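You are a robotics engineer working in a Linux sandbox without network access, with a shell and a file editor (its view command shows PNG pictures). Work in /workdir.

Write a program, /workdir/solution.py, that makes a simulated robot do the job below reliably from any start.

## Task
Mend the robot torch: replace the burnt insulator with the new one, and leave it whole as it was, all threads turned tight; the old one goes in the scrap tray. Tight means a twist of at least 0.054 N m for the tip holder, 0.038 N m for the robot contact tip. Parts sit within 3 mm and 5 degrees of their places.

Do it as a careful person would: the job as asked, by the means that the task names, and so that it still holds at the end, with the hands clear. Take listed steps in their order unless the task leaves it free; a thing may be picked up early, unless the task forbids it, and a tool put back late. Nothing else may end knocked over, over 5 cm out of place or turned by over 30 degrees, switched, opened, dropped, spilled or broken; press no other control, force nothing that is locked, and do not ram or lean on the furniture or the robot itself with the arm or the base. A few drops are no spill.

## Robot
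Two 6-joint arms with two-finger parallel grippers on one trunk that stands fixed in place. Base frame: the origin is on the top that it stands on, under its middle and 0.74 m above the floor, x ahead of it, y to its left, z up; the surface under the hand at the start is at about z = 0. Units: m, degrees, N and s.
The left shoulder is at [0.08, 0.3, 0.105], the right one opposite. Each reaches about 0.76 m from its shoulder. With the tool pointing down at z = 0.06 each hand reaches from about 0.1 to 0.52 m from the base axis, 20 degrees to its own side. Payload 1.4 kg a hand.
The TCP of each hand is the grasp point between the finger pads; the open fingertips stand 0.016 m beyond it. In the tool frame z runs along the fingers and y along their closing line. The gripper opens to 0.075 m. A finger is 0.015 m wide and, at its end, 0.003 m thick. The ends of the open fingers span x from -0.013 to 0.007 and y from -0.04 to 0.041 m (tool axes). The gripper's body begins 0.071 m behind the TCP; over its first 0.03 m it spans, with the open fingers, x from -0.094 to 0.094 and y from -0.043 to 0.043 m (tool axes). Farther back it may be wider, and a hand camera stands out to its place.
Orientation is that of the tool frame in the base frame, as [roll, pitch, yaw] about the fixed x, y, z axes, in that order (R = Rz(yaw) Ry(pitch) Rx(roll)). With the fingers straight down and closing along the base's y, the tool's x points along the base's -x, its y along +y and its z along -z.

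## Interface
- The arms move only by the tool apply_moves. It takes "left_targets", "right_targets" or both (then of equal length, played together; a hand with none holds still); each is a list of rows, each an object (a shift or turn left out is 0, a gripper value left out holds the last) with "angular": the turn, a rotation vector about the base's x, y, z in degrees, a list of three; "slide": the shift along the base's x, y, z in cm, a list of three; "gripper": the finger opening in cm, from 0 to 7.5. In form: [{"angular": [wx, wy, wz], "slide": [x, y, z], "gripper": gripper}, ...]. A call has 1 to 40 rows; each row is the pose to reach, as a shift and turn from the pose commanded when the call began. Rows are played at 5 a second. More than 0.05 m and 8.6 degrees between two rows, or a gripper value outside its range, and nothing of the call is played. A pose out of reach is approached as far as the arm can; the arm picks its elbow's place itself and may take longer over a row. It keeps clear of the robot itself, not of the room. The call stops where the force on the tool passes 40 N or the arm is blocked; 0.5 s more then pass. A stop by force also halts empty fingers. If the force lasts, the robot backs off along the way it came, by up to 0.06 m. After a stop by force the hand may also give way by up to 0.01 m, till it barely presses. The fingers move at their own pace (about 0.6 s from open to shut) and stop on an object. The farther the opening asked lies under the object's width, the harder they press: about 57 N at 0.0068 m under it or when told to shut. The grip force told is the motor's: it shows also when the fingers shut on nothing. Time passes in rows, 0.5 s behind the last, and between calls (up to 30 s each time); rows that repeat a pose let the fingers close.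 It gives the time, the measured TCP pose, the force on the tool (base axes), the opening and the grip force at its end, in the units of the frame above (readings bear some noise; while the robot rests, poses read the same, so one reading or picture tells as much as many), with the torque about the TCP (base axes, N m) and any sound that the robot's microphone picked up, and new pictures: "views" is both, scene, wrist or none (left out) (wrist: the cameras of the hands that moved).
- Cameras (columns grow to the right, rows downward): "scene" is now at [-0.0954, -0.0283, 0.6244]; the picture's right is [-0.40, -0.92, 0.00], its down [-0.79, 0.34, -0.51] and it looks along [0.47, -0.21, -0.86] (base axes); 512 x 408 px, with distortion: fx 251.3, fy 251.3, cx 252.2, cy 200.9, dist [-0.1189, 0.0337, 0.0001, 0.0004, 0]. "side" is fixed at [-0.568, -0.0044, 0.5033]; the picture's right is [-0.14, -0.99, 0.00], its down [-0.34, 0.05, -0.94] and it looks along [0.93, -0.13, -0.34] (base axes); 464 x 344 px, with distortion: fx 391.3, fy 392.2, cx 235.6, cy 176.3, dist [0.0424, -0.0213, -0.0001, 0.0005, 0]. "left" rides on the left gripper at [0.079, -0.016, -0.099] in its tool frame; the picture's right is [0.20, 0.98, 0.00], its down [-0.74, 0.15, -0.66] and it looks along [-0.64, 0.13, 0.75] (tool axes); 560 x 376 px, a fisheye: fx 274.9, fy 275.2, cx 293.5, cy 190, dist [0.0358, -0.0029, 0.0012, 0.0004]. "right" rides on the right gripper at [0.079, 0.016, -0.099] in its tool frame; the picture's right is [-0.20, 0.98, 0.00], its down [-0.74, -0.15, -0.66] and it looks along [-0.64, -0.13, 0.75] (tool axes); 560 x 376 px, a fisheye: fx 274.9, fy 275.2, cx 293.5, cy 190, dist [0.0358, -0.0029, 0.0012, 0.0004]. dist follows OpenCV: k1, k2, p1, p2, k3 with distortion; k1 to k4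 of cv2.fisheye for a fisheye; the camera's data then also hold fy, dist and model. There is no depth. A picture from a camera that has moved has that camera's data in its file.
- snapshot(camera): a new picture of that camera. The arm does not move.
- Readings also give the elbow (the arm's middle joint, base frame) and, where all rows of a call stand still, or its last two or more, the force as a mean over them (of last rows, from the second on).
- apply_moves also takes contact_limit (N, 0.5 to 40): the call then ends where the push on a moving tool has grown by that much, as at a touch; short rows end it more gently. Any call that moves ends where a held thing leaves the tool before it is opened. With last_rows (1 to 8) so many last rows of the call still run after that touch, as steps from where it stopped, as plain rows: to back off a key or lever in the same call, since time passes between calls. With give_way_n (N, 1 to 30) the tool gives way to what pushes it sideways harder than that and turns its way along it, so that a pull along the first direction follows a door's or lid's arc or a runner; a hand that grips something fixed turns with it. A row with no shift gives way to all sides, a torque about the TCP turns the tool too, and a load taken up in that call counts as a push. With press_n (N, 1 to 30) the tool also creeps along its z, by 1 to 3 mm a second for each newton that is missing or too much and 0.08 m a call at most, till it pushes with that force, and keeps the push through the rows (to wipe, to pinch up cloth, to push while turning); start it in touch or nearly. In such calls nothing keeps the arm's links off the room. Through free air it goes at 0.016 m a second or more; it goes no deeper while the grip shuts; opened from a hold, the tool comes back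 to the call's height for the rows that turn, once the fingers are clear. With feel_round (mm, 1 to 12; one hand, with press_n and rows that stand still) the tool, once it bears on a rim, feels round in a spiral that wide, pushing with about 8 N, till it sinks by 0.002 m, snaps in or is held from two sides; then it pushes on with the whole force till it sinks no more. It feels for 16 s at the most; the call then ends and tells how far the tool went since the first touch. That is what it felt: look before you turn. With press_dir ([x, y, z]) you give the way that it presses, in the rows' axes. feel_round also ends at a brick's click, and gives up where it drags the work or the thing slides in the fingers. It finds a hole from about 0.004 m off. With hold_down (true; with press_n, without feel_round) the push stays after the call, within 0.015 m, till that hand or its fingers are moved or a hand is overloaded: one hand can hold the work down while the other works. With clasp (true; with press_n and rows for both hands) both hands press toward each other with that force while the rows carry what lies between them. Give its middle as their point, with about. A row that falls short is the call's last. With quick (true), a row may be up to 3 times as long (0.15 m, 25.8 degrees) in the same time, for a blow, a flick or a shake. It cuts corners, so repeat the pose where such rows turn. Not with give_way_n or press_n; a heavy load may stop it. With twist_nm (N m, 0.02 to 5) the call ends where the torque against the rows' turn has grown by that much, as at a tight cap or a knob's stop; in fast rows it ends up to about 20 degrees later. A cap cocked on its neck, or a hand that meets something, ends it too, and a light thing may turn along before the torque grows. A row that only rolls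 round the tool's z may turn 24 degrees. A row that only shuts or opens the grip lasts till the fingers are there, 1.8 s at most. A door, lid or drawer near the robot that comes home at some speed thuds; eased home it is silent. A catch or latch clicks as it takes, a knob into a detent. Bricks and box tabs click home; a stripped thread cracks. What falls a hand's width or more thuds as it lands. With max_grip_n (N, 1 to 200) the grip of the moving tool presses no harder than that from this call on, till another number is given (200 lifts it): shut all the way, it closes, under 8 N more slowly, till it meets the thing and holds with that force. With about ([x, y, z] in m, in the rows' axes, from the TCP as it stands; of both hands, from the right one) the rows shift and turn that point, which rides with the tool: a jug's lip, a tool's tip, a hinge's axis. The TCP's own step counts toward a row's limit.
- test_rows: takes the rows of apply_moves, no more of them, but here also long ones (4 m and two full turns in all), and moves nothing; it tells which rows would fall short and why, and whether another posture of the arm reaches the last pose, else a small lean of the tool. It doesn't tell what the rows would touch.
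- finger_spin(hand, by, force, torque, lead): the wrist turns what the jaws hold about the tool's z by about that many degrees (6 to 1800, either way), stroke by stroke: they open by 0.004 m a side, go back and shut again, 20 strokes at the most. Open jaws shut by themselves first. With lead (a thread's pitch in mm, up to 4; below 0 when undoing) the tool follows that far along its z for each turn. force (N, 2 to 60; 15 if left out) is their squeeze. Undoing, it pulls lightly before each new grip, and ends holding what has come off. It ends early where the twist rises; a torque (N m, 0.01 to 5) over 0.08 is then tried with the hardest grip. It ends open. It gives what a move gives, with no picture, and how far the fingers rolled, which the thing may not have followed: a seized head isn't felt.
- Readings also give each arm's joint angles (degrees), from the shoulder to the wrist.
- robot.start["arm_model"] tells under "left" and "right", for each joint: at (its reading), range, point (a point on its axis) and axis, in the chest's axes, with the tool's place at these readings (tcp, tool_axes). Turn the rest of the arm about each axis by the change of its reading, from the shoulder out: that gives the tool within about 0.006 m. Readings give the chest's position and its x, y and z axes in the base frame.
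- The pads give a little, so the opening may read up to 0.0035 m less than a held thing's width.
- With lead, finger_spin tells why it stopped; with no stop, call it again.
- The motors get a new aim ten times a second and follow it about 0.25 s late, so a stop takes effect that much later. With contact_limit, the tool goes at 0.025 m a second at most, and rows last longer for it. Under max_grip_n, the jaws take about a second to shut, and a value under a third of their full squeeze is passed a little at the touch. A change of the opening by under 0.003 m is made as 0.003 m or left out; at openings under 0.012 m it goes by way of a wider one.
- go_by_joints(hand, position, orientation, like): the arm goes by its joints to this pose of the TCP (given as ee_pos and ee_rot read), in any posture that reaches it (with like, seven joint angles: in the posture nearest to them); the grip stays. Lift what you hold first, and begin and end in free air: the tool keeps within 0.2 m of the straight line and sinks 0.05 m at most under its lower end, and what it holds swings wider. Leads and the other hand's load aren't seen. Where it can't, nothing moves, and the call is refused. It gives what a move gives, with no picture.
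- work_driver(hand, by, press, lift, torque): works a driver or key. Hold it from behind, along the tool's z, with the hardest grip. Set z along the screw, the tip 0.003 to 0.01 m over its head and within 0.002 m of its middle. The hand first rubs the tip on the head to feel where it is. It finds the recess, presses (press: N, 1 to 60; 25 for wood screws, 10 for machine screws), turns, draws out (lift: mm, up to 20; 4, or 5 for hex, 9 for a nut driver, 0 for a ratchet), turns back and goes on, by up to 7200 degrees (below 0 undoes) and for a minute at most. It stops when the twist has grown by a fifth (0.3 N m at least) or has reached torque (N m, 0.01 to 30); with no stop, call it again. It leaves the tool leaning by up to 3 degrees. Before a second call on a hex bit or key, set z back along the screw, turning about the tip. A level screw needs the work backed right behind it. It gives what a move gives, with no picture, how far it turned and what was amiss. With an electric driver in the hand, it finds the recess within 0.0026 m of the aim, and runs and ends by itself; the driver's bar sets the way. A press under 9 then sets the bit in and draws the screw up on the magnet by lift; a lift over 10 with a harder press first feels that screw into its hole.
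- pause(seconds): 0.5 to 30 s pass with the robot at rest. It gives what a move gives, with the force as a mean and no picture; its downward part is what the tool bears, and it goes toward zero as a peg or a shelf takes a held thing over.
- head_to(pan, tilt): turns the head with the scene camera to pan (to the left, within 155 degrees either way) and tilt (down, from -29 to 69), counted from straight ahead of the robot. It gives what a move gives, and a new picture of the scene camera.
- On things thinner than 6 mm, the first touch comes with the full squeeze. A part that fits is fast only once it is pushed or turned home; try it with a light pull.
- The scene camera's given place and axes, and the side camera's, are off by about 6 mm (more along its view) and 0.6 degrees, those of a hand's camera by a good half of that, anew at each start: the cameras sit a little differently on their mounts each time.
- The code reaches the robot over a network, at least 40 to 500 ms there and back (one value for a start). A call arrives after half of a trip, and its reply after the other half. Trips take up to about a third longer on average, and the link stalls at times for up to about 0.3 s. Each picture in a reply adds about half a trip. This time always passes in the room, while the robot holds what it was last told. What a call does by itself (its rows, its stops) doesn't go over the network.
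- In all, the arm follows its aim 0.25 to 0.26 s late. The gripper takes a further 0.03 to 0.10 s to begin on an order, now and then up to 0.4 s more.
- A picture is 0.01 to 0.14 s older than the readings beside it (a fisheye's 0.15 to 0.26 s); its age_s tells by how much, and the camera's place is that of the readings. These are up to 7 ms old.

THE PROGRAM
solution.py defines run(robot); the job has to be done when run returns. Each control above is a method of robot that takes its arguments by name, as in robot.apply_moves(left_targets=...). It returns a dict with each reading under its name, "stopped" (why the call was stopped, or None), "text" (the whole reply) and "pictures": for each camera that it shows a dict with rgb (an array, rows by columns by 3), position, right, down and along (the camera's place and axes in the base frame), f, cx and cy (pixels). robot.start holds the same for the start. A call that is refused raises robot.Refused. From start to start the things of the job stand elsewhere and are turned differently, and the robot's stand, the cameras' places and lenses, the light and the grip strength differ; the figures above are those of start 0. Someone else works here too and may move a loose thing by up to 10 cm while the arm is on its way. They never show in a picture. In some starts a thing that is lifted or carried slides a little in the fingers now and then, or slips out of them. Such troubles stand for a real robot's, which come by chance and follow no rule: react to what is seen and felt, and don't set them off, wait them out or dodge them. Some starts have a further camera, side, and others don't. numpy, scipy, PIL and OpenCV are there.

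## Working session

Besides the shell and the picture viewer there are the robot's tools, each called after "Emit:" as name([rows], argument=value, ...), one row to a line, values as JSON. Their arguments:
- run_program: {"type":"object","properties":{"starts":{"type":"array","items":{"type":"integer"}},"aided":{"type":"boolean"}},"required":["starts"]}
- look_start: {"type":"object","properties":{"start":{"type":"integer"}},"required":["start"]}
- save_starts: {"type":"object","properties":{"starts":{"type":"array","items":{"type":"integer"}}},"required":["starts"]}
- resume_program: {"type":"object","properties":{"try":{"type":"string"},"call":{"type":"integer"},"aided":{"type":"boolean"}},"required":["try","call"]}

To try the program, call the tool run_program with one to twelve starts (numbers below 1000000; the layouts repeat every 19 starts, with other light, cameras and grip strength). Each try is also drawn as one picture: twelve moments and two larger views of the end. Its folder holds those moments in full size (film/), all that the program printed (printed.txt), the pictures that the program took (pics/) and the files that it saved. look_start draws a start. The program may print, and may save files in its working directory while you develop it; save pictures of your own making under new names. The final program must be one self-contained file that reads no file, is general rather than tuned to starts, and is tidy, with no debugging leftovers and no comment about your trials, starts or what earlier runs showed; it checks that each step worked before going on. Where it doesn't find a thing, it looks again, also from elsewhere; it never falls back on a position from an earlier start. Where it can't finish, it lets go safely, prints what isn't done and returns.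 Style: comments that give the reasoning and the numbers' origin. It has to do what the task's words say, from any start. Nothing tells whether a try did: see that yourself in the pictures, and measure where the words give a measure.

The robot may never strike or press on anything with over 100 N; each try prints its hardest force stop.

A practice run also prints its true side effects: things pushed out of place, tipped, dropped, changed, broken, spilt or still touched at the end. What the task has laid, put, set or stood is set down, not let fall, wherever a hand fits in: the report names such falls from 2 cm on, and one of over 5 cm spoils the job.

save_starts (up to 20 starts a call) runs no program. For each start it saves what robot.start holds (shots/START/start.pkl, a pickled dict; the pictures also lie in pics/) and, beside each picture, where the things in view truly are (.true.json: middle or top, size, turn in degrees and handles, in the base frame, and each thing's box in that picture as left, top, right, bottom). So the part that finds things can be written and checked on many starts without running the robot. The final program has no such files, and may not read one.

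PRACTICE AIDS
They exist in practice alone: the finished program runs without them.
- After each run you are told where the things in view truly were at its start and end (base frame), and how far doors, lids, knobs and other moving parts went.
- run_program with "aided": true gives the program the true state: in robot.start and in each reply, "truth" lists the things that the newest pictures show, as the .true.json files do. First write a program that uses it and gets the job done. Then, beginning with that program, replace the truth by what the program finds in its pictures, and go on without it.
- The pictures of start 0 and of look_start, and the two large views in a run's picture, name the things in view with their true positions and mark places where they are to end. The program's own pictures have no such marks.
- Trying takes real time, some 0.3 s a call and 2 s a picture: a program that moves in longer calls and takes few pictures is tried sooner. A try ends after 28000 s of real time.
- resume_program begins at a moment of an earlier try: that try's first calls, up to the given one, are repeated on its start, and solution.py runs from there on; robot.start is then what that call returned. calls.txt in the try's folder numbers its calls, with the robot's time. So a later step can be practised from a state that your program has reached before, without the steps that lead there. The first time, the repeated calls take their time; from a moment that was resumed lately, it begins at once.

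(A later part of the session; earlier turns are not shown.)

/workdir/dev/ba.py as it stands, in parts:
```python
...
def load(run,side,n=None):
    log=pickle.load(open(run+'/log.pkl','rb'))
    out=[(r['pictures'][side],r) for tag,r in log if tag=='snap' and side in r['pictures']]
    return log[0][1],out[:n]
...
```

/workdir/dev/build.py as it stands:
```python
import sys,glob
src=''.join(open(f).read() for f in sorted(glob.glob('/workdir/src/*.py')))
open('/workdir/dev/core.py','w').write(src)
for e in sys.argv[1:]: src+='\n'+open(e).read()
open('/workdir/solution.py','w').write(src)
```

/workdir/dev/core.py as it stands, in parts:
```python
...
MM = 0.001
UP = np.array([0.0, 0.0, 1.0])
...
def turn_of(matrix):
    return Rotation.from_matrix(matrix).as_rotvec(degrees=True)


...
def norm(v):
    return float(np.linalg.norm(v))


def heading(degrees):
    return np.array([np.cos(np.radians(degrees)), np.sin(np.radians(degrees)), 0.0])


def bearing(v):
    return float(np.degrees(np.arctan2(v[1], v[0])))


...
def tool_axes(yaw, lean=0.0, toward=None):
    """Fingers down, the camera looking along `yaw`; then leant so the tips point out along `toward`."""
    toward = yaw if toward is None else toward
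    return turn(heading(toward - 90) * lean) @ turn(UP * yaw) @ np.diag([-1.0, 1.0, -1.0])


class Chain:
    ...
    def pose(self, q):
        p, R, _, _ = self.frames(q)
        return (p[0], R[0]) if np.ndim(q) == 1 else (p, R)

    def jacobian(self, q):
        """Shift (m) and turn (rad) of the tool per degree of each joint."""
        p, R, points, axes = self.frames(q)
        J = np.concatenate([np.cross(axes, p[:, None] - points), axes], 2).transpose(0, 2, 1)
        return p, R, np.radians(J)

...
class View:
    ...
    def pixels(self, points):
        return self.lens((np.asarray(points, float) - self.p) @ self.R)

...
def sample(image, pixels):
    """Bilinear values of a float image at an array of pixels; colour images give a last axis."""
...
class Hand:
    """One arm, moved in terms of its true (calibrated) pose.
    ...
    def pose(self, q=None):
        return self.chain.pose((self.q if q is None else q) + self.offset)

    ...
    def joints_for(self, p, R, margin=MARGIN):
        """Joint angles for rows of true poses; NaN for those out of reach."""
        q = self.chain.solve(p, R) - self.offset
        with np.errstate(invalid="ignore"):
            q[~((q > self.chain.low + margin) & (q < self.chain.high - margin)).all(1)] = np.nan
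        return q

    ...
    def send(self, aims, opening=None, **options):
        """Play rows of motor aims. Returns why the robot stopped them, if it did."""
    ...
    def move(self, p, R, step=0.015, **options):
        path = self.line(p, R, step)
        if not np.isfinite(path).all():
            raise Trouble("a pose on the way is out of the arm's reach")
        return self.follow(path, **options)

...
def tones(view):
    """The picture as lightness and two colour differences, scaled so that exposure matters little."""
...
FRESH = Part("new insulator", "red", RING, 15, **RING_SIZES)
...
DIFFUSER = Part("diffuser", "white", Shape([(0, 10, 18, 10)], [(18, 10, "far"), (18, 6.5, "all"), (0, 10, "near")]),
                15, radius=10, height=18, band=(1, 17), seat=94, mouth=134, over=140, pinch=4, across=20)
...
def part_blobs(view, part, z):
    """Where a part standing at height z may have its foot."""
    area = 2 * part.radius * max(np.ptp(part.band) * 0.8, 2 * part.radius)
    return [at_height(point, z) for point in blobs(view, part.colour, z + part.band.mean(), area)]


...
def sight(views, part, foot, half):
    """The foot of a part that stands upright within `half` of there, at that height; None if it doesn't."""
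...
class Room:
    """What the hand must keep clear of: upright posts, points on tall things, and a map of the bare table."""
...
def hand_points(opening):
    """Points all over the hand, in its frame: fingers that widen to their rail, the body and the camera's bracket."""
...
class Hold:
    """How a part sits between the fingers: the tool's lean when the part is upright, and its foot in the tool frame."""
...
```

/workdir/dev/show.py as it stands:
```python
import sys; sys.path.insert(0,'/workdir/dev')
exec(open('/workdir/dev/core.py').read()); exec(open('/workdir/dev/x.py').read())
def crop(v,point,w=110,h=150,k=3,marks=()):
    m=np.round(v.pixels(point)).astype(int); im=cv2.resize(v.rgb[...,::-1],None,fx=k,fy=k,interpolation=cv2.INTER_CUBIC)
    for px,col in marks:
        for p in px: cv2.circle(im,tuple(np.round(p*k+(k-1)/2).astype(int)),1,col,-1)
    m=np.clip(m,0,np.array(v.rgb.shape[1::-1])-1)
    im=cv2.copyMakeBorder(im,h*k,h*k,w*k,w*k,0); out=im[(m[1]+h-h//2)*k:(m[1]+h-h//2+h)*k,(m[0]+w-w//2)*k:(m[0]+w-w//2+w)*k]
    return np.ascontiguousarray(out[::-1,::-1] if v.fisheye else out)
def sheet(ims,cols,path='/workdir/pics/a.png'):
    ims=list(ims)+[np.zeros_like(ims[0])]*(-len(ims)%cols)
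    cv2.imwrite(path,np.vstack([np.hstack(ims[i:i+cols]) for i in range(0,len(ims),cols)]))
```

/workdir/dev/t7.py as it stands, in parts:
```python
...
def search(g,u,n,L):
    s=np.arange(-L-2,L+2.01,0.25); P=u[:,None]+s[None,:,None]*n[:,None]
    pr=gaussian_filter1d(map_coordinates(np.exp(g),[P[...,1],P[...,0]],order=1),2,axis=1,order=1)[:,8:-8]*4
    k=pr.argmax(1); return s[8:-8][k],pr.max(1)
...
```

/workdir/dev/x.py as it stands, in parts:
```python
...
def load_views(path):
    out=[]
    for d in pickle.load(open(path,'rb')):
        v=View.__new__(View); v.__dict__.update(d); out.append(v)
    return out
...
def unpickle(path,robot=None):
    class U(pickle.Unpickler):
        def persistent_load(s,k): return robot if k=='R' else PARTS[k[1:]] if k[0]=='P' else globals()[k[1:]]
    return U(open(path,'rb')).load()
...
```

```bash
cd /workdir; cat dev/t22.py; ls runs | tail -30; ls runs/019_start8888; tail -20 runs/019_start8888/log.txt | cut -c1-250; cat runs/019_start8888/printed.txt | tail -30 | cut -c1-250
```

```text
exec(open('/workdir/dev/show.py').read())
ims=[]
for s,n in ((3307,162),(3307,242),(7013,99),(7013,101),(123457,168),(23456,34),(10450,210),(54321,149)):
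    V=load_views(f'/workdir/runs/019_start{s}/all.views'); v=min(V,key=lambda v:abs(v.n-n))
    ims.append(crop(v,v.tool_p+v.tool_R@[0,0,0.012],150,230,2)); print(s,v.n,'w %.1f'%(v.width*1000))
sheet(ims,4)
for s,a,b in ((3307,158,164),(7013,94,103),(4512,90,95),(123457,164,170),(23456,29,38),(1029,30,36)):
    L=pickle.load(open(f'/workdir/runs/019_start{s}/send.pkl','rb'))
    print(s,' '.join(f"[{e['n']} t{e['t']:.1f} z{e['p'][2]*1000:.0f} w{e['w']*1000:.1f}]" for e in L if a<=e['n']<=b))
017_start0
017_start10
017_start13
017_start17
017_start3
017_start8
018_start0
018_start1
018_start10
018_start12
018_start14
018_start16
018_start17
018_start2
018_start4
018_start5
018_start7
018_start9
019_start1016
019_start1029
019_start10450
019_start123457
019_start2041
019_start23456
019_start3307
019_start4512
019_start54321
019_start5666
019_start7013
019_start8888
1.ck
2.ck
3.ck
4.ck
5.ck
all.views
calls.txt
film
film.png
log.txt
pics
printed.txt
send.pkl
solution.py
  [108|254s] hold tip holder x=[ 0.76 -0.53 -1.31  0.09] +-[1.47 0.79 1.8 ] share 0.78 foot [370.94 -70.22  31.65] *[0.382, -0.072, 0.052] y21.0 t0
  [117|267s] inserted round 0 dz=-0.4 dxy=[-0.87 -0.19]
  [118|268s] let go at [369.23 -72.3    9.  ]
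4 put the burnt insulator in the tray (call 120, real 450s)
  [125|281s] grip burnt insulator w=18.8 lean 6.1 yaw 0 dfoot [-0.17  0.    1.12] at [ 288.95 -180.24   70.  ]
  [130|290s] hold burnt insulator x=[-1.48 -0.56 -2.57 -0.03] +-[0.98 0.71 1.49] share 0.67 foot [ 355.93 -406.67   48.27] *[0.366, -0.404, 0.054] y-92.0 t1
  [133|296s] let go at [ 355.57 -407.26    4.  ]
5 fit the new insulator (call 135, real 487s)
Traceback (most recent call last):
  File "solution.py", line 1632, in g
  File "solution.py", line 1525, in <lambda>
  File "solution.py", line 1511, in shift
  File "solution.py", line 1525, in <lambda>
  File "solution.py", line 1212, in take
  File "solution.py", line 1175, in reach_for
  File "solution.py", line 1127, in locate
<run_path>.Trouble: the new insulator was not found

>>> Stopped: the new insulator was not found. Not done: fit the new insulator; screw in the tip holder; tighten the contact tip; fit the diffuser; push on the nozzle.
end real 534s
Stopped: the new insulator was not found. Not done: fit the new insulator; screw in the tip holder; tighten the contact tip; fit the diffuser; push on the nozzle.
```

```bash
cd /workdir; cat runs/019_start8888/calls.txt | tail -32 | cut -c1-140; ls runs/019_start8888/pics | tail -22; cat > dev/t25.py <<'E'
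exec(open('/workdir/dev/show.py').read())
V=load_views('/workdir/runs/019_start8888/all.views')
ims=[]
for v in V:
    if v.stage==5:
        print(v.n, v.tool_p*1000, [f*1000 for f in part_blobs(v,FRESH,0.0)])
        ims.append(np.ascontiguousarray(v.rgb[::-1,::-1,::-1]))
sheet(ims,3)
E
python3 dev/t25.py
```

```text
122 276.2 s apply_moves
123 277.4 s apply_moves
124 278.7 s apply_moves
125 280.6 s apply_moves
126 282.3 s apply_moves
127 285.9 s apply_moves
128 286.8 s apply_moves
129 289.3 s apply_moves
130 290.1 s apply_moves
131 293.1 s apply_moves
132 295.1 s apply_moves
133 296.2 s apply_moves
134 298.1 s apply_moves
135 299.0 s apply_moves
136 303.6 s apply_moves
137 304.4 s apply_moves
138 304.9 s snapshot
139 311.2 s apply_moves
140 312.1 s apply_moves
141 313.7 s head_to
142 317.6 s apply_moves
143 318.5 s apply_moves
144 320.3 s head_to
145 323.3 s apply_moves
146 324.2 s apply_moves
147 325.7 s head_to
148 327.6 s head_to
149 331.6 s apply_moves
150 332.4 s apply_moves
151 334.6 s head_to
152 335.9 s apply_moves
153 337.3 s apply_moves
166_right.json
166_right.png
167_scene.json
167_scene.png
169_right.json
169_right.png
170_scene.json
170_scene.png
172_right.json
172_right.png
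173_scene.json
173_scene.png
175_right.json
175_right.png
176_scene.json
176_scene.png
177_scene.json
177_scene.png
179_right.json
179_right.png
180_scene.json
180_scene.png
137 [ 171.46 -185.7    57.41] [array([ 131.89, -255.3 ,    0.  ])]
140 [ 133.3  -115.35  209.99] []
143 [ 250.33 -344.65  208.05] []
146 [ 232.58 -208.77  210.29] []
150 [ 188.42 -449.33  211.97] []
```

View /workdir/pics/a.png

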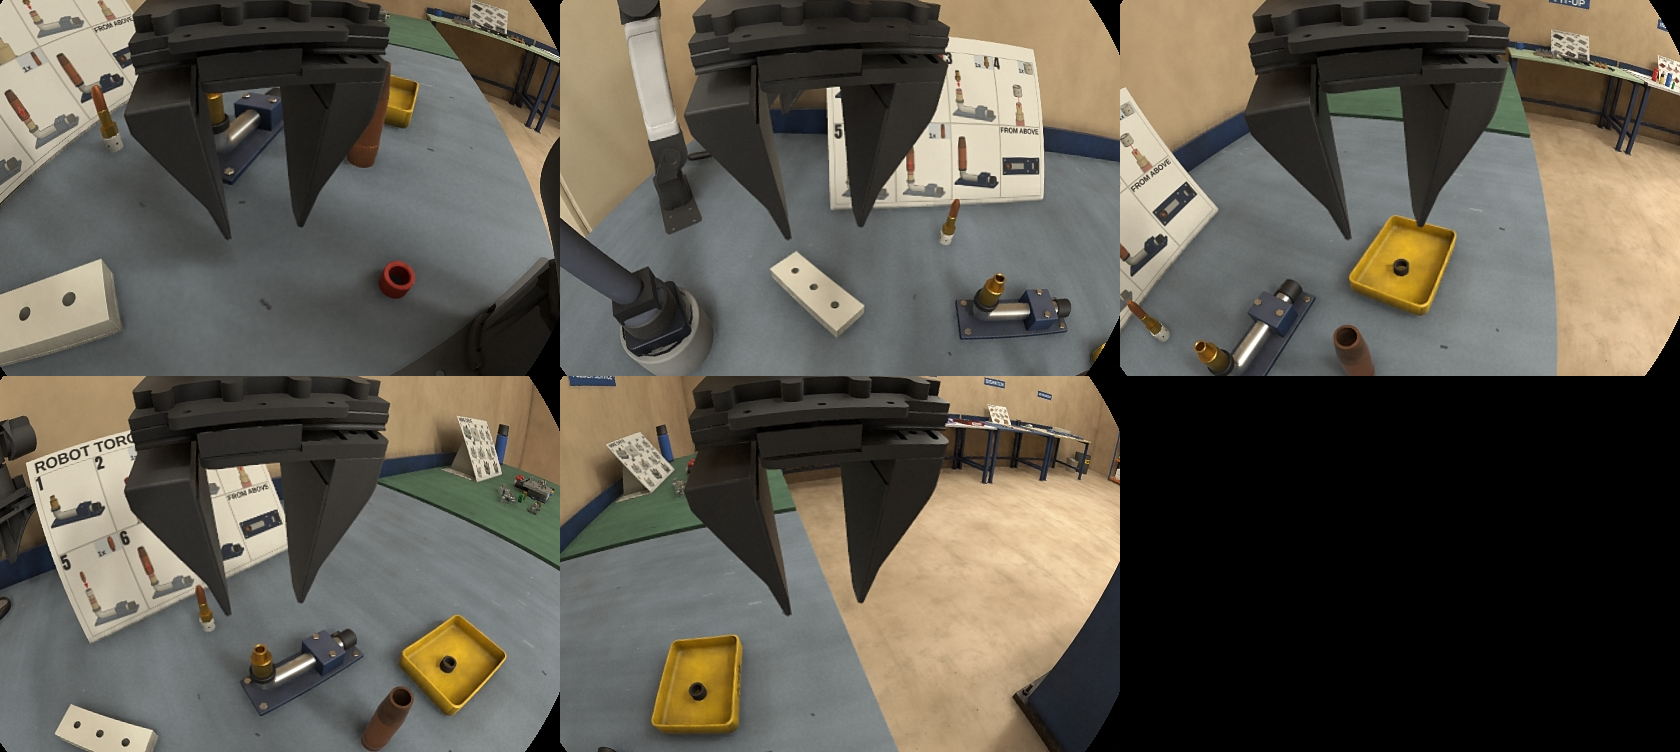

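```bash
cd /workdir; cat > dev/t26.py <<'E'
exec(open('/workdir/dev/show.py').read())
import glob
for run in ('018_start0','018_start1','019_start1029','019_start2041'):
    L=pickle.load(open(f'/workdir/runs/{run}/send.pkl','rb'))
    n,st=unpickle(f'/workdir/runs/{run}/2.ck'); h=st['hand']
    q=np.array([e['q'] for e in L]); lag=np.array([e['aim']-e['q'] for e in L]); W=np.array([np.r_[e['F'],e['T']] for e in L])
    ok=np.array([not e['stop'] for e in L])
    J=np.degrees(h.motors.jacobian(q)[2]); tau=np.einsum('nij,ni->nj',J,W)
    out=[]
    for j in range(6):
        A=np.c_[tau[ok,j],np.ones(ok.sum())]; c=np.linalg.lstsq(A,lag[ok,j],rcond=None)[0]; out.append((c[0],np.std(lag[ok,j]-A@c),np.std(lag[ok,j])))
    print(run,np.array(out).T.round(2).tolist())
E
python3 dev/t26.py; grep -h "inserted" runs/018_*/log.txt runs/019_*/log.txt 2>/dev/null | wc -l; for f in runs/019_*/log.txt; do awk '/^[0-9] /{s=$1} /inserted/{printf "%s:%s ",s,$4}' $f; echo; done; grep -h heard runs/019_start2041/log.txt; python3 - <<'E'
import pickle
d=pickle.load(open('/workdir/shots/0/start.pkl','rb')); print([k for k in d])
E
```

```text
018_start0 [[-0.38, -0.33, -0.44, -0.09, -0.83, -5.8], [0.22, 0.35, 0.28, 0.38, 0.22, 0.59], [0.23, 0.37, 0.39, 0.39, 0.23, 0.66]]
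018_start1 [[-0.02, -0.53, -0.45, -0.08, -0.34, -0.97], [0.17, 0.27, 0.32, 0.48, 0.18, 0.44], [0.17, 0.4, 0.42, 0.48, 0.19, 0.45]]
019_start1029 [[-0.14, -0.5, -0.45, -0.1, -0.02, -0.68], [0.17, 0.29, 0.32, 0.49, 0.18, 0.44], [0.17, 0.41, 0.43, 0.5, 0.18, 0.44]]
019_start2041 [[-0.01, -0.45, -0.44, -0.05, -0.17, -2.27], [0.15, 0.27, 0.29, 0.37, 0.19, 0.5], [0.15, 0.32, 0.38, 0.37, 0.19, 0.51]]
35
3:0 5:1 6:0 8:0 9:0 
3:0 5:1 6:0 8:0 9:0 
3:0 5:0 6:0 8:0 9:0 
3:0 5:0 
3:0 5:0 6:0 8:0 9:0 

3:0 5:0 

3:0 5:1 6:0 8:0 9:0 
3:0 5:0 6:0 8:0 9:0 

3:0 
    ![31] t=55.6 ['heard: pop']
    ![248] t=556.0 ['heard: snap']
['stopped', 'text', 't', 'left_ee_pos', 'left_ee_rot', 'left_contact_force', 'left_torque', 'left_grip_width', 'left_finger_force', 'left_joint angles', 'left_elbow', 'right_ee_pos', 'right_ee_rot', 'right_contact_force', 'right_torque', 'right_grip_width', 'right_finger_force', 'right_joint angles', 'right_elbow', 'chest position', 'chest axes', 'head pan, tilt', 'pictures', 'arm_model']
```

```bash
cd /workdir; cat > dev/t27.py <<'E'
exec(open('/workdir/dev/show.py').read())
V=load_views('/workdir/runs/019_start2041/all.views')
n,st=unpickle('/workdir/runs/019_start2041/3.ck')
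ims=[]
for v in V:
    if v.stage in (8,) and len(ims)<4: ims.append(crop(v,st['feet'][DIFFUSER]+0.009*UP if not v.held else v.tool_p+v.tool_R@[0,0,0.012],90,90,4))
for v in V:
    if v.stage in (5,) and len(ims)<8: ims.append(crop(v,st['feet'][FRESH]+0.006*UP if not v.held else v.tool_p+v.tool_R@[0,0,0.012],90,90,4))
sheet(ims,4)
E
python3 dev/t27.py
```

```text
(no output)
```

View /workdir/pics/a.png

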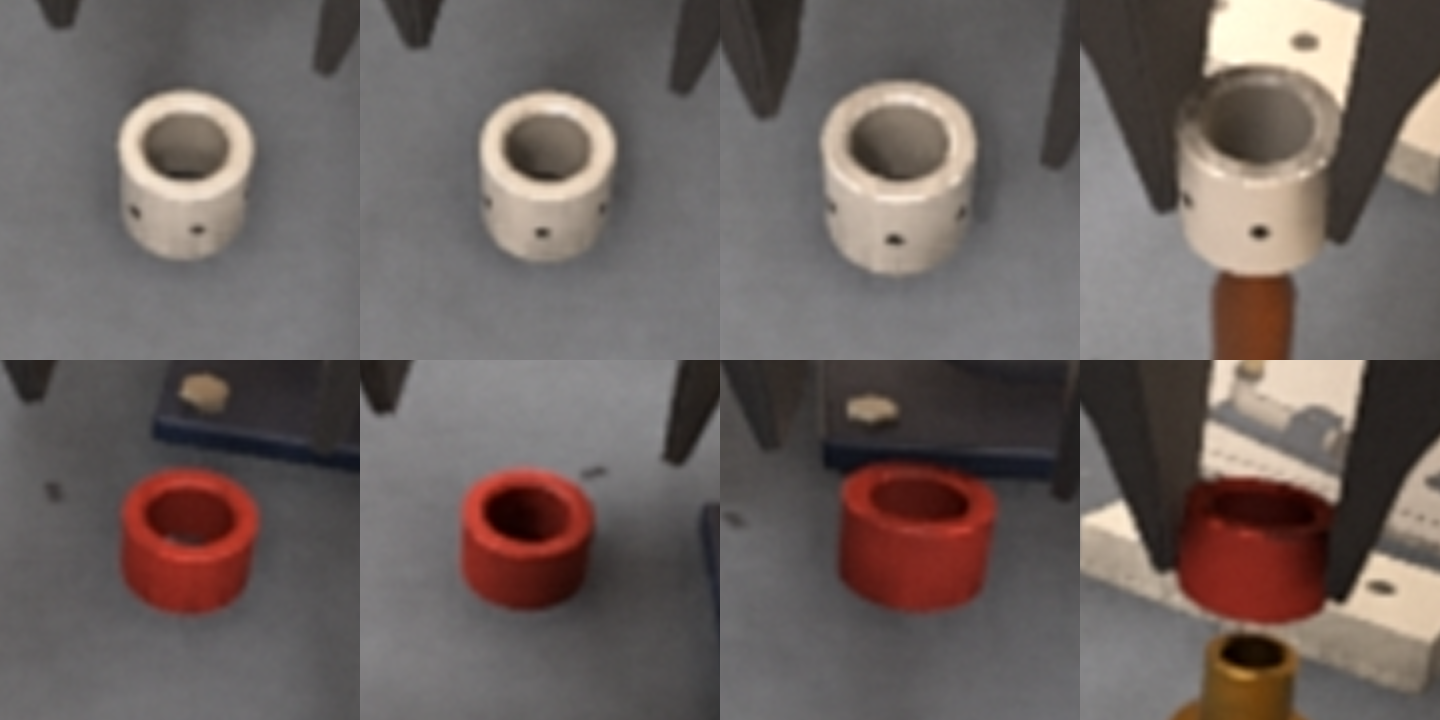

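```bash
cd /workdir; cat > dev/t26.py <<'E'
exec(open('/workdir/dev/show.py').read())
import glob
T=[];G=[]
for run in ('018_start0','018_start1','018_start2','018_start4','018_start5','019_start1029','019_start2041'):
    L=pickle.load(open(f'/workdir/runs/{run}/send.pkl','rb'))
    n,st=unpickle(f'/workdir/runs/{run}/2.ck'); h=st['hand']
    q=np.array([e['q'] for e in L]); lag=np.array([e['aim']-e['q'] for e in L]); W=np.array([np.r_[e['F'],e['T']] for e in L])
    ok=np.array([not e['stop'] for e in L])
    J=np.degrees(h.motors.jacobian(q)[2]); tau=np.einsum('nij,ni->nj',J,W)
    T.append(tau[ok]-tau[ok].mean(0)); G.append(lag[ok]-lag[ok].mean(0))
    k=np.argsort(-W[:,2])[:2]
    for i in k: print(run,'F',W[i],'tau',tau[i],'lag',lag[i])
T=np.vstack(T);G=np.vstack(G)
print('Nm/deg',[(T[:,j]@G[:,j]/(G[:,j]@G[:,j])).round(3) for j in range(6)], [np.corrcoef(T[:,j],G[:,j])[0,1].round(2) for j in range(6)])
# hole height
for run in ('019_start2041','019_start1016','019_start10450','018_start0'):
  try: V=load_views(f'/workdir/runs/{run}/all.views')
  except Exception as e: continue
  n,st=unpickle(f'/workdir/runs/{run}/3.ck')
  for v in [v for v in V if v.stage==8 and not v.held][:3]:
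    f=sight([v],DIFFUSER,st['feet'][DIFFUSER],0.01)
    if f is None: continue
    b=bearing(v.p-f); zs=np.arange(2,17,1.0)
    pts=np.array([[f+0.01*heading(b+a)+z*MM*UP for a in range(-50,51,2)] for z in zs])
    g=sample(tones(v)[...,0],v.pixels(pts)); g=g/np.median(g,0)
    print(run,(g.min(1)*100).astype(int))
E
python3 dev/t26.py
```

```text
018_start0 F [-1.    0.   14.5  -0.08  0.25  0.06] tau [ 0.18 -3.34 -3.39  0.24 -0.14 -0.01] lag [-0.01  2.37  2.32 -2.8  -0.02  1.02]
018_start0 F [-2.   -0.3   9.2  -0.08  0.07  0.01] tau [ 0.18 -2.18 -1.84  0.44 -0.08  0.02] lag [-0.02  1.87  1.49 -2.06 -0.08  0.63]
018_start1 F [-7.3   1.1  13.9  -0.01 -0.25  0.01] tau [-0.13 -4.48 -2.77  0.5   0.14 -0.03] lag [-0.06  3.43  2.02 -2.86 -0.01 -0.91]
018_start1 F [-6.4   0.7  13.4  -0.01  0.02 -0.02] tau [ 0.   -4.09 -2.62  0.6   0.05 -0.03] lag [-0.06  3.06  2.27 -3.01 -0.04 -0.9 ]
018_start2 F [-0.9  -1.9  16.    0.    0.01 -0.02] tau [-0.36 -3.94 -3.77  0.22  0.2  -0.04] lag [-0.22  2.42  2.6  -3.14 -0.05  1.1 ]
018_start2 F [-0.4   0.1  13.7  -0.03  0.15  0.  ] tau [ 0.02 -2.31 -3.24  0.15  0.02 -0.01] lag [-0.09  1.41  2.4  -2.76 -0.38 -0.02]
018_start4 F [-0.3  -0.1  15.3   0.03  0.22  0.05] tau [ 0.06 -3.62 -3.83  0.01 -0.08 -0.03] lag [ 0.13  2.41  2.34 -3.14  0.05  0.71]
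018_start4 F [ 0.4  -1.6  12.2  -0.01  0.12  0.03] tau [-0.4  -2.92 -3.02  0.05  0.27 -0.1 ] lag [ 0.11  1.65  1.58 -2.23  0.04  0.69]
018_start5 F [-2.2   1.4  13.   -0.07  0.15  0.  ] tau [-0.13 -3.22 -2.84  0.38  0.06  0.  ] lag [ 0.1   2.31  2.33 -2.86 -0.17 -0.54]
018_start5 F [-2.6   0.6  10.    0.02  0.11  0.01] tau [ 0.1  -2.45 -1.97  0.5  -0.01  0.03] lag [ 0.08  1.64  1.75 -2.29 -0.24 -0.65]
019_start1029 F [-9.9   1.2  15.6   0.    0.04 -0.03] tau [-0.03 -4.72 -2.93  0.62  0.09 -0.05] lag [ 0.16  3.5   2.51 -3.49  0.03 -0.72]
019_start1029 F [-7.2   0.5  14.7  -0.02  0.05 -0.01] tau [ 0.08 -4.44 -3.29  0.16  0.01 -0.  ] lag [ 0.16  2.71  2.4  -3.18 -0.09 -0.63]
019_start2041 F [-1.5  -0.2  14.3   0.15  0.2  -0.07] tau [ 0.28 -3.4  -3.25  0.33 -0.11 -0.04] lag [ 0.11  2.09  2.59 -3.21  0.09 -0.85]
019_start2041 F [-1.3  -0.4   9.8   0.07  0.11  0.03] tau [ 0.21 -2.37 -2.21  0.24 -0.14  0.07] lag [ 0.1   1.57  1.88 -2.39  0.09 -0.87]
Nm/deg [np.float64(-0.142), np.float64(-0.715), np.float64(-0.933), np.float64(-0.025), np.float64(-0.093), np.float64(-0.027)] [np.float64(-0.16), np.float64(-0.57), np.float64(-0.66), np.float64(-0.03), np.float64(-0.19), np.float64(-0.3)]
019_start2041 [ 85  87  90  91  93  87  75  66  70  83  96 102 103 104 105]
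019_start2041 [ 83  86  89  91  92  93  78  58  66  94  98 101 102 102 103]
019_start2041 [ 82  86  89  90  91  93  87  60  50  74  97 101 102 103 104]
019_start1016 [ 83  85  88  89  90  82  67  63  69  92 100 102 102 101 103]
019_start1016 [ 84  89  91  93  94  87  68  54  64  86 101 101 101 100 100]
019_start1016 [ 84  88  91  93  93  95  69  39  49  86  95 101 102 103 101]
019_start10450 [ 89  91  92  92  93  83  68  57  67  87 101 100 101 101 102]
019_start10450 [ 87  91  92  92  93  86  66  47  63  91 100  99  99  99 100]
019_start10450 [ 83  87  89  91  94  95  69  42  57  91 100 101 101 101 102]
018_start0 [ 84  85  86  87  90  87  69  62  65  87 101 102 103 105 107]
018_start0 [ 86  91  93  93  94  88  71  52  60  83  97 101 101 101 101]
018_start0 [ 82  85  89  90  91  94  66  34  48  87 100 101 102 103 103]
```

```bash
cd /workdir; cp -r src src_019; cat > dev/e1.py <<'E'
def run(robot):
    h=Hand(robot,'right'); p0,R0=h.motors.pose(h.aim); room=Room()
    for r in (0.07,0.09,0.11,0.13):
      for b in (30,):
        for lean in (-35,-25,-15,-5,6):
            row=[]
            for yaw in (-90,-60,-30,0,30,60,90):
                hold=Hold(FRESH,lean); p,R=hold.pose(h.chain.foot+r*heading(b),b+yaw)
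                q=h.joints_for(p,R)
                pts=p+hand_points(0.034)@R.T
                rr=np.linalg.norm((pts-h.chain.foot)[:,:2],axis=1).min()
                if not np.isfinite(q).all(): row.append('  -   '); continue
                pm=p+0.1*UP+0.12*heading(b); Rm=tool_axes(b+yaw/2,0)
                rows=[{"slide":((a-p0)*100).tolist(),"angular":turn_of(A@R0.T).tolist()} for a,A in ((pm,Rm),(p+0.02*UP,R),(p,R))]
                t=robot.test_rows(right_targets=rows)['text']
                bad='short' in t and 'row 3' in t.lower()
                if (r,lean,yaw) in ((0.07,-25,0),(0.09,-15,0),(0.13,6,0),(0.09,-5,60)): print(t[:400])
                row.append('%3d %s'%(rr*1000,'X ' if bad else 'ok'))
            print(r,lean,' | '.join(row))
E
python3 dev/build.py dev/e1.py
```

```text
(no output)
```

Emit:
run_program(starts=[0])

```text
start 0: the program ran to its end; ended at 12 s after 140 calls; force stops 0; side effects: none; picture: runs/020_start0/film.png
truly, at the start (base frame, m): new insulator middle [0.179, -0.199, 0.006], turned -111.0 degrees; robot contact tip middle [0.299, -0.182, 0.123], turned -45.0 degrees; long gas nozzle middle [0.299, -0.182, 0.095], turned -45.0 degrees; scrap top [0.372, -0.351, 0.004], turned -22.0 degrees; scrap tray middle [0.372, -0.351, 0.013], turned -22.0 degrees; magnifying glass middle [0.204, 0.43, 0.009], turned -20.0 degrees; parts block middle [0.179, 0.026, 0.009], turned -72.0 degrees; leaflet middle [0.558, -0.009, 0.133], turned -56.0 degrees
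truly, at the end (base frame, m): new insulator middle [0.179, -0.199, 0.006], turned -111.0 degrees; robot contact tip middle [0.299, -0.182, 0.123], turned -45.0 degrees; long gas nozzle middle [0.299, -0.182, 0.095], turned -45.0 degrees; scrap top [0.372, -0.351, 0.004], turned -22.0 degrees; scrap tray middle [0.372, -0.351, 0.013], turned -22.0 degrees; magnifying glass middle [0.204, 0.43, 0.009], turned -20.0 degrees; parts block middle [0.179, 0.026, 0.009], turned -72.0 degrees; leaflet middle [0.558, -0.009, 0.133], turned -56.0 degrees
0.07 -35  18 ok |  10 ok |  31 ok |  41 ok |  31 ok |  10 ok |  18 ok
right hand would fall short: row 2, 3 (row 2: the arm would meet the robot's body; short by 0.037 m and 7.0 degrees; no clear posture reaches the last pose from here; it does with the tool turned by [-27.0, 9.0, 9.0] degrees about the base axes)
0.07 -25  18 ok |   8 ok |  10 X  |  21 ok |  10 ok |   8 ok |  18 ok
0.07 -15  19 ok |   9 ok |   7 ok |   7 ok |   7 ok |   9 ok |  19 ok
0.07 -5  19 ok |   8 ok |   6 ok |   7 ok |   6 ok |   8 ok |  19 ok
0.07 6  19 ok |   9 ok |   6 ok |   7 ok |   6 ok |   9 ok |  19 ok
0.09 -35  38 ok |  30 ok |  49 ok |  61 ok |  49 ok |  30 ok |  38 ok
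0.09 -25  38 ok |  26 ok |  28 ok |  40 ok |  28 ok |  26 ok |  38 ok
right hand would fall short: row 2, 3 (row 2: the arm would meet the robot's body; short by 0.034 m and 4.0 degrees; no clear posture reaches the last pose from here; it does with the tool turned by [-25.0, -14.0, 8.0] degrees about the base axes)
0.09 -15  38 ok |  26 ok |   9 ok |  22 ok |   9 ok |  26 ok |  38 ok
right hand would fall short: row 2, 3 (row 2: the arm would meet the robot's body; short by 0.026 m and 5.0 degrees; no clear posture reaches the last pose from here)
0.09 -5  38 ok |  26 ok |  10 X  |   8 ok |  10 ok |  26 ok |  38 ok
0.09 6  38 ok |  26 ok |  10 ok |   8 ok |  10 ok |  26 ok |  38 ok
0.11 -35  58 ok |  50 ok |  65 ok |  80 ok |  65 ok |  50 X  |  58 ok
0.11 -25  58 ok |  43 ok |  45 ok |  60 ok |  45 X  |  43 X  |  58 ok
0.11 -15  58 ok |  43 ok |  23 ok |  41 ok |  23 ok |  43 X  |  58 ok
0.11 -5  58 ok |  43 ok |   3 ok |  23 ok |   3 ok |  43 ok |  58 ok
0.11 6  58 ok |  43 ok |   6 X  |  11 ok |   6 ok |  43 ok |  58 ok
0.13 -35  78 ok |  70 ok |  84 ok | 100 ok |  84 ok |  70 ok |  78 ok
0.13 -25  78 ok |  62 ok |  64 ok |  80 ok |  64 ok |  62 ok |  78 ok
0.13 -15  78 ok |  60 ok |  42 ok |  60 ok |  42 X  |  60 ok |  78 X 
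0.13 -5  78 X  |  60 ok |  22 ok |  39 ok |  22 ok |  60 ok |  78 X 
right hand would fall short: row 2, 3 (row 2: the arm would meet the robot's body; short by 0.037 m and 2.0 degrees; no clear posture reaches the last pose from here; it does with the tool turned by [-26.0, -15.0, -3.0] degrees about the base axes)
0.13 6  78 ok |  60 ok |  13 ok |  20 ok |  13 ok |  60 ok |  78 X
```

```bash
cd /workdir; cat > dev/e1.py <<'E'
import re
def run(robot):
    h=Hand(robot,'right'); p0,R0=h.motors.pose(h.aim); room=Room()
    for r in (0.09,0.11,0.13,0.15):
      for b in (30,):
        for lean in (-35,-25,-15,-5,6):
            row=[]
            for yaw in (-90,-60,-30,0,30,60,90):
                hold=Hold(FRESH,lean); p,R=hold.pose(h.chain.foot+r*heading(b),b+yaw)
                q=h.joints_for(p,R)
                pts=p+hand_points(0.034)@R.T
                rr=np.linalg.norm((pts-h.chain.foot)[:,:2],axis=1).min()
                if not np.isfinite(q).all(): row.append('   -   '); continue
                pm=p+0.05*UP+0.1*heading(b)
                rows=[{"slide":((a-p0)*100).tolist(),"angular":turn_of(A@R0.T).tolist()} for a,A in ((pm,R),(p,R))]
                t=robot.test_rows(right_targets=rows)['text']
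                m=re.search(r'short by ([\d.]+)',t)
                row.append('%3d %3s'%(rr*1000,'%d'%(float(m.group(1))*1000) if m else 'ok'))
            print(r,'%3d'%lean,' | '.join(row))
E
python3 dev/build.py dev/e1.py
```

```text
(no output)
```

Emit:
run_program(starts=[0], aided=true)

```text
start 0: the program ran to its end; ended at 11 s after 140 calls; force stops 0; side effects: none; picture: runs/021_start0/film.png
truly, at the start (base frame, m): new insulator middle [0.179, -0.199, 0.006], turned -111.0 degrees; robot contact tip middle [0.299, -0.182, 0.123], turned -45.0 degrees; long gas nozzle middle [0.299, -0.182, 0.095], turned -45.0 degrees; scrap top [0.372, -0.351, 0.004], turned -22.0 degrees; scrap tray middle [0.372, -0.351, 0.013], turned -22.0 degrees; magnifying glass middle [0.204, 0.43, 0.009], turned -20.0 degrees; parts block middle [0.179, 0.026, 0.009], turned -72.0 degrees; leaflet middle [0.558, -0.009, 0.133], turned -56.0 degrees
truly, at the end (base frame, m): new insulator middle [0.179, -0.199, 0.006], turned -111.0 degrees; robot contact tip middle [0.299, -0.182, 0.123], turned -45.0 degrees; long gas nozzle middle [0.299, -0.182, 0.095], turned -45.0 degrees; scrap top [0.372, -0.351, 0.004], turned -22.0 degrees; scrap tray middle [0.372, -0.351, 0.013], turned -22.0 degrees; magnifying glass middle [0.204, 0.43, 0.009], turned -20.0 degrees; parts block middle [0.179, 0.026, 0.009], turned -72.0 degrees; leaflet middle [0.558, -0.009, 0.133], turned -56.0 degrees
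0.09 -35  38  22 |  30  ok |  49  ok |  61  ok |  49   3 |  30  24 |  38  49
0.09 -25  38  36 |  26  ok |  28  ok |  40  15 |  28  22 |  26  24 |  38  51
0.09 -15  38  44 |  26   3 |   9  ok |  22  36 |   9  40 |  26  24 |  38  47
0.09  -5  38  47 |  26  24 |  10   4 |   8  62 |  10  57 |  26  27 |  38  44
0.09   6  38  48 |  26  42 |  10  19 |   8  85 |  10  71 |  26  44 |  38  47
0.11 -35  58  ok |  50  ok |  65  ok |  80  52 |  65  ok |  50   4 |  58  34
0.11 -25  58  11 |  43  ok |  45  ok |  60  ok |  45   5 |  43   6 |  58  30
0.11 -15  58  21 |  43  ok |  23  ok |  41  21 |  23  24 |  43   4 |  58  29
0.11  -5  58  25 |  43  ok |   3  ok |  23  43 |   3  39 |  43   4 |  58  24
0.11   6  58  27 |  43  18 |   6   6 |  11  67 |   6  53 |  43  18 |  58  23
0.13 -35  78  ok |  70  ok |  84  66 | 100  80 |  84  22 |  70  ok |  78  14
0.13 -25  78  ok |  62  ok |  64  ok |  80  ok |  64  ok |  62  ok |  78  13
0.13 -15  78  ok |  60  ok |  42  ok |  60  ok |  42   5 |  60  ok |  78   8
0.13  -5  78  ok |  60  ok |  22  ok |  39  23 |  22  19 |  60  ok |  78   6
0.13   6  78   3 |  60  ok |  13  ok |  20  48 |  13  35 |  60  ok |  78  ok
0.15 -35  98  ok |  90  ok | 103  97 | 120  98 | 103  60 |  90  ok |  98  ok
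0.15 -25  98  ok |  81  ok |  83  ok | 100  ok |  83  ok |  81  ok |  98  ok
0.15 -15  98  ok |  77  ok |  62  ok |  79  ok |  62  ok |  77  ok |  98  ok
0.15  -5  98  ok |  78  ok |  42  ok |  58   3 |  42  ok |  78  ok |  98  ok
0.15   6  98  ok |  78  ok |  25  ok |  35  29 |  25  14 |  78  ok |  98  ok
```

```bash
cd /workdir; grep -h "short" runs/0*/log.txt runs/01*/printed.txt | cut -c1-260 | head -5; cat > dev/e1.py <<'E'
def run(robot):
    h=Hand(robot,'right'); b=30
    p,R=Hold(FRESH,6).pose(h.chain.foot+0.2*heading(b)+0.04*UP,b); h.move(p,R,opening=0.034)
    print('a',h.pose()[0]-p)
    p2=p-0.09*heading(b); print(h.move(p2,R)); print(h.pose()[0]-p2, [k for k in h.reply if not k.startswith(('left','right'))]); print([l for l in h.reply['text'].split('\n') if not l.startswith(('left','right_'))])
    h.send([h.aim]); print('hold',h.pose()[0]-p2,[l for l in h.reply['text'].split('\n') if 'short' in l])
    h.sag[:]=0; p0,R0=h.motors.pose(h.aim)
    h.send([h.joints_for(p,R)[0]]*3); print('back',h.pose()[0]-p,[l for l in h.reply['text'].split('\n') if 'short' in l])
E
python3 dev/build.py dev/e1.py
```

```text
(no output)
```

Emit:
run_program(starts=[0], aided=true)

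```text
start 0: the program ran to its end; ended at 8 s after 4 calls; force stops 0; side effects: rt nozzle is still touched; picture: runs/022_start0/film.png
truly, at the start (base frame, m): new insulator middle [0.179, -0.199, 0.006], turned -111.0 degrees; robot contact tip middle [0.299, -0.182, 0.123], turned -45.0 degrees; long gas nozzle middle [0.299, -0.182, 0.095], turned -45.0 degrees; scrap top [0.372, -0.351, 0.004], turned -22.0 degrees; scrap tray middle [0.372, -0.351, 0.013], turned -22.0 degrees; magnifying glass middle [0.204, 0.43, 0.009], turned -20.0 degrees; parts block middle [0.179, 0.026, 0.009], turned -72.0 degrees; leaflet middle [0.558, -0.009, 0.133], turned -56.0 degrees
truly, at the end (base frame, m): new insulator middle [0.179, -0.199, 0.006], turned -111.0 degrees; long gas nozzle middle [0.3, -0.18, 0.095], turned -45.0 degrees; scrap top [0.372, -0.351, 0.004], turned -22.0 degrees; scrap tray middle [0.372, -0.351, 0.013], turned -22.0 degrees; magnifying glass middle [0.204, 0.43, 0.009], turned -20.0 degrees; parts block middle [0.179, 0.026, 0.009], turned -72.0 degrees; leaflet middle [0.558, -0.009, 0.133], turned -56.0 degrees
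a [ 0.07621153 -0.03283928  0.03481959]
None
[0.13259651 0.01326595 0.03320327] ['stopped', 'text', 't', 'chest position', 'chest axes', 'head pan, tilt', 'truth', 'pictures']
['t: 5.8', "right hand out of reach, approached as far as the arm can: row 7 (row 7: the arm would meet the robot's body; short by 0.008 m and 1.0 degrees)", "right joints allow a turn about the tool's z of: [130.0, 0.0]", 'chest position: [0.0, 0.0, 0.1051]', 'chest axes: [[1.0, 0.0, 0.0], [0.0, 1.0, 0.0], [0.0, 0.0, 1.0]]', 'head pan, tilt: [-23.7, 59.2]']
hold [0.1326056  0.01322443 0.03312519] []
back [ 0.05943893 -0.03306383  0.0376325 ] []
```

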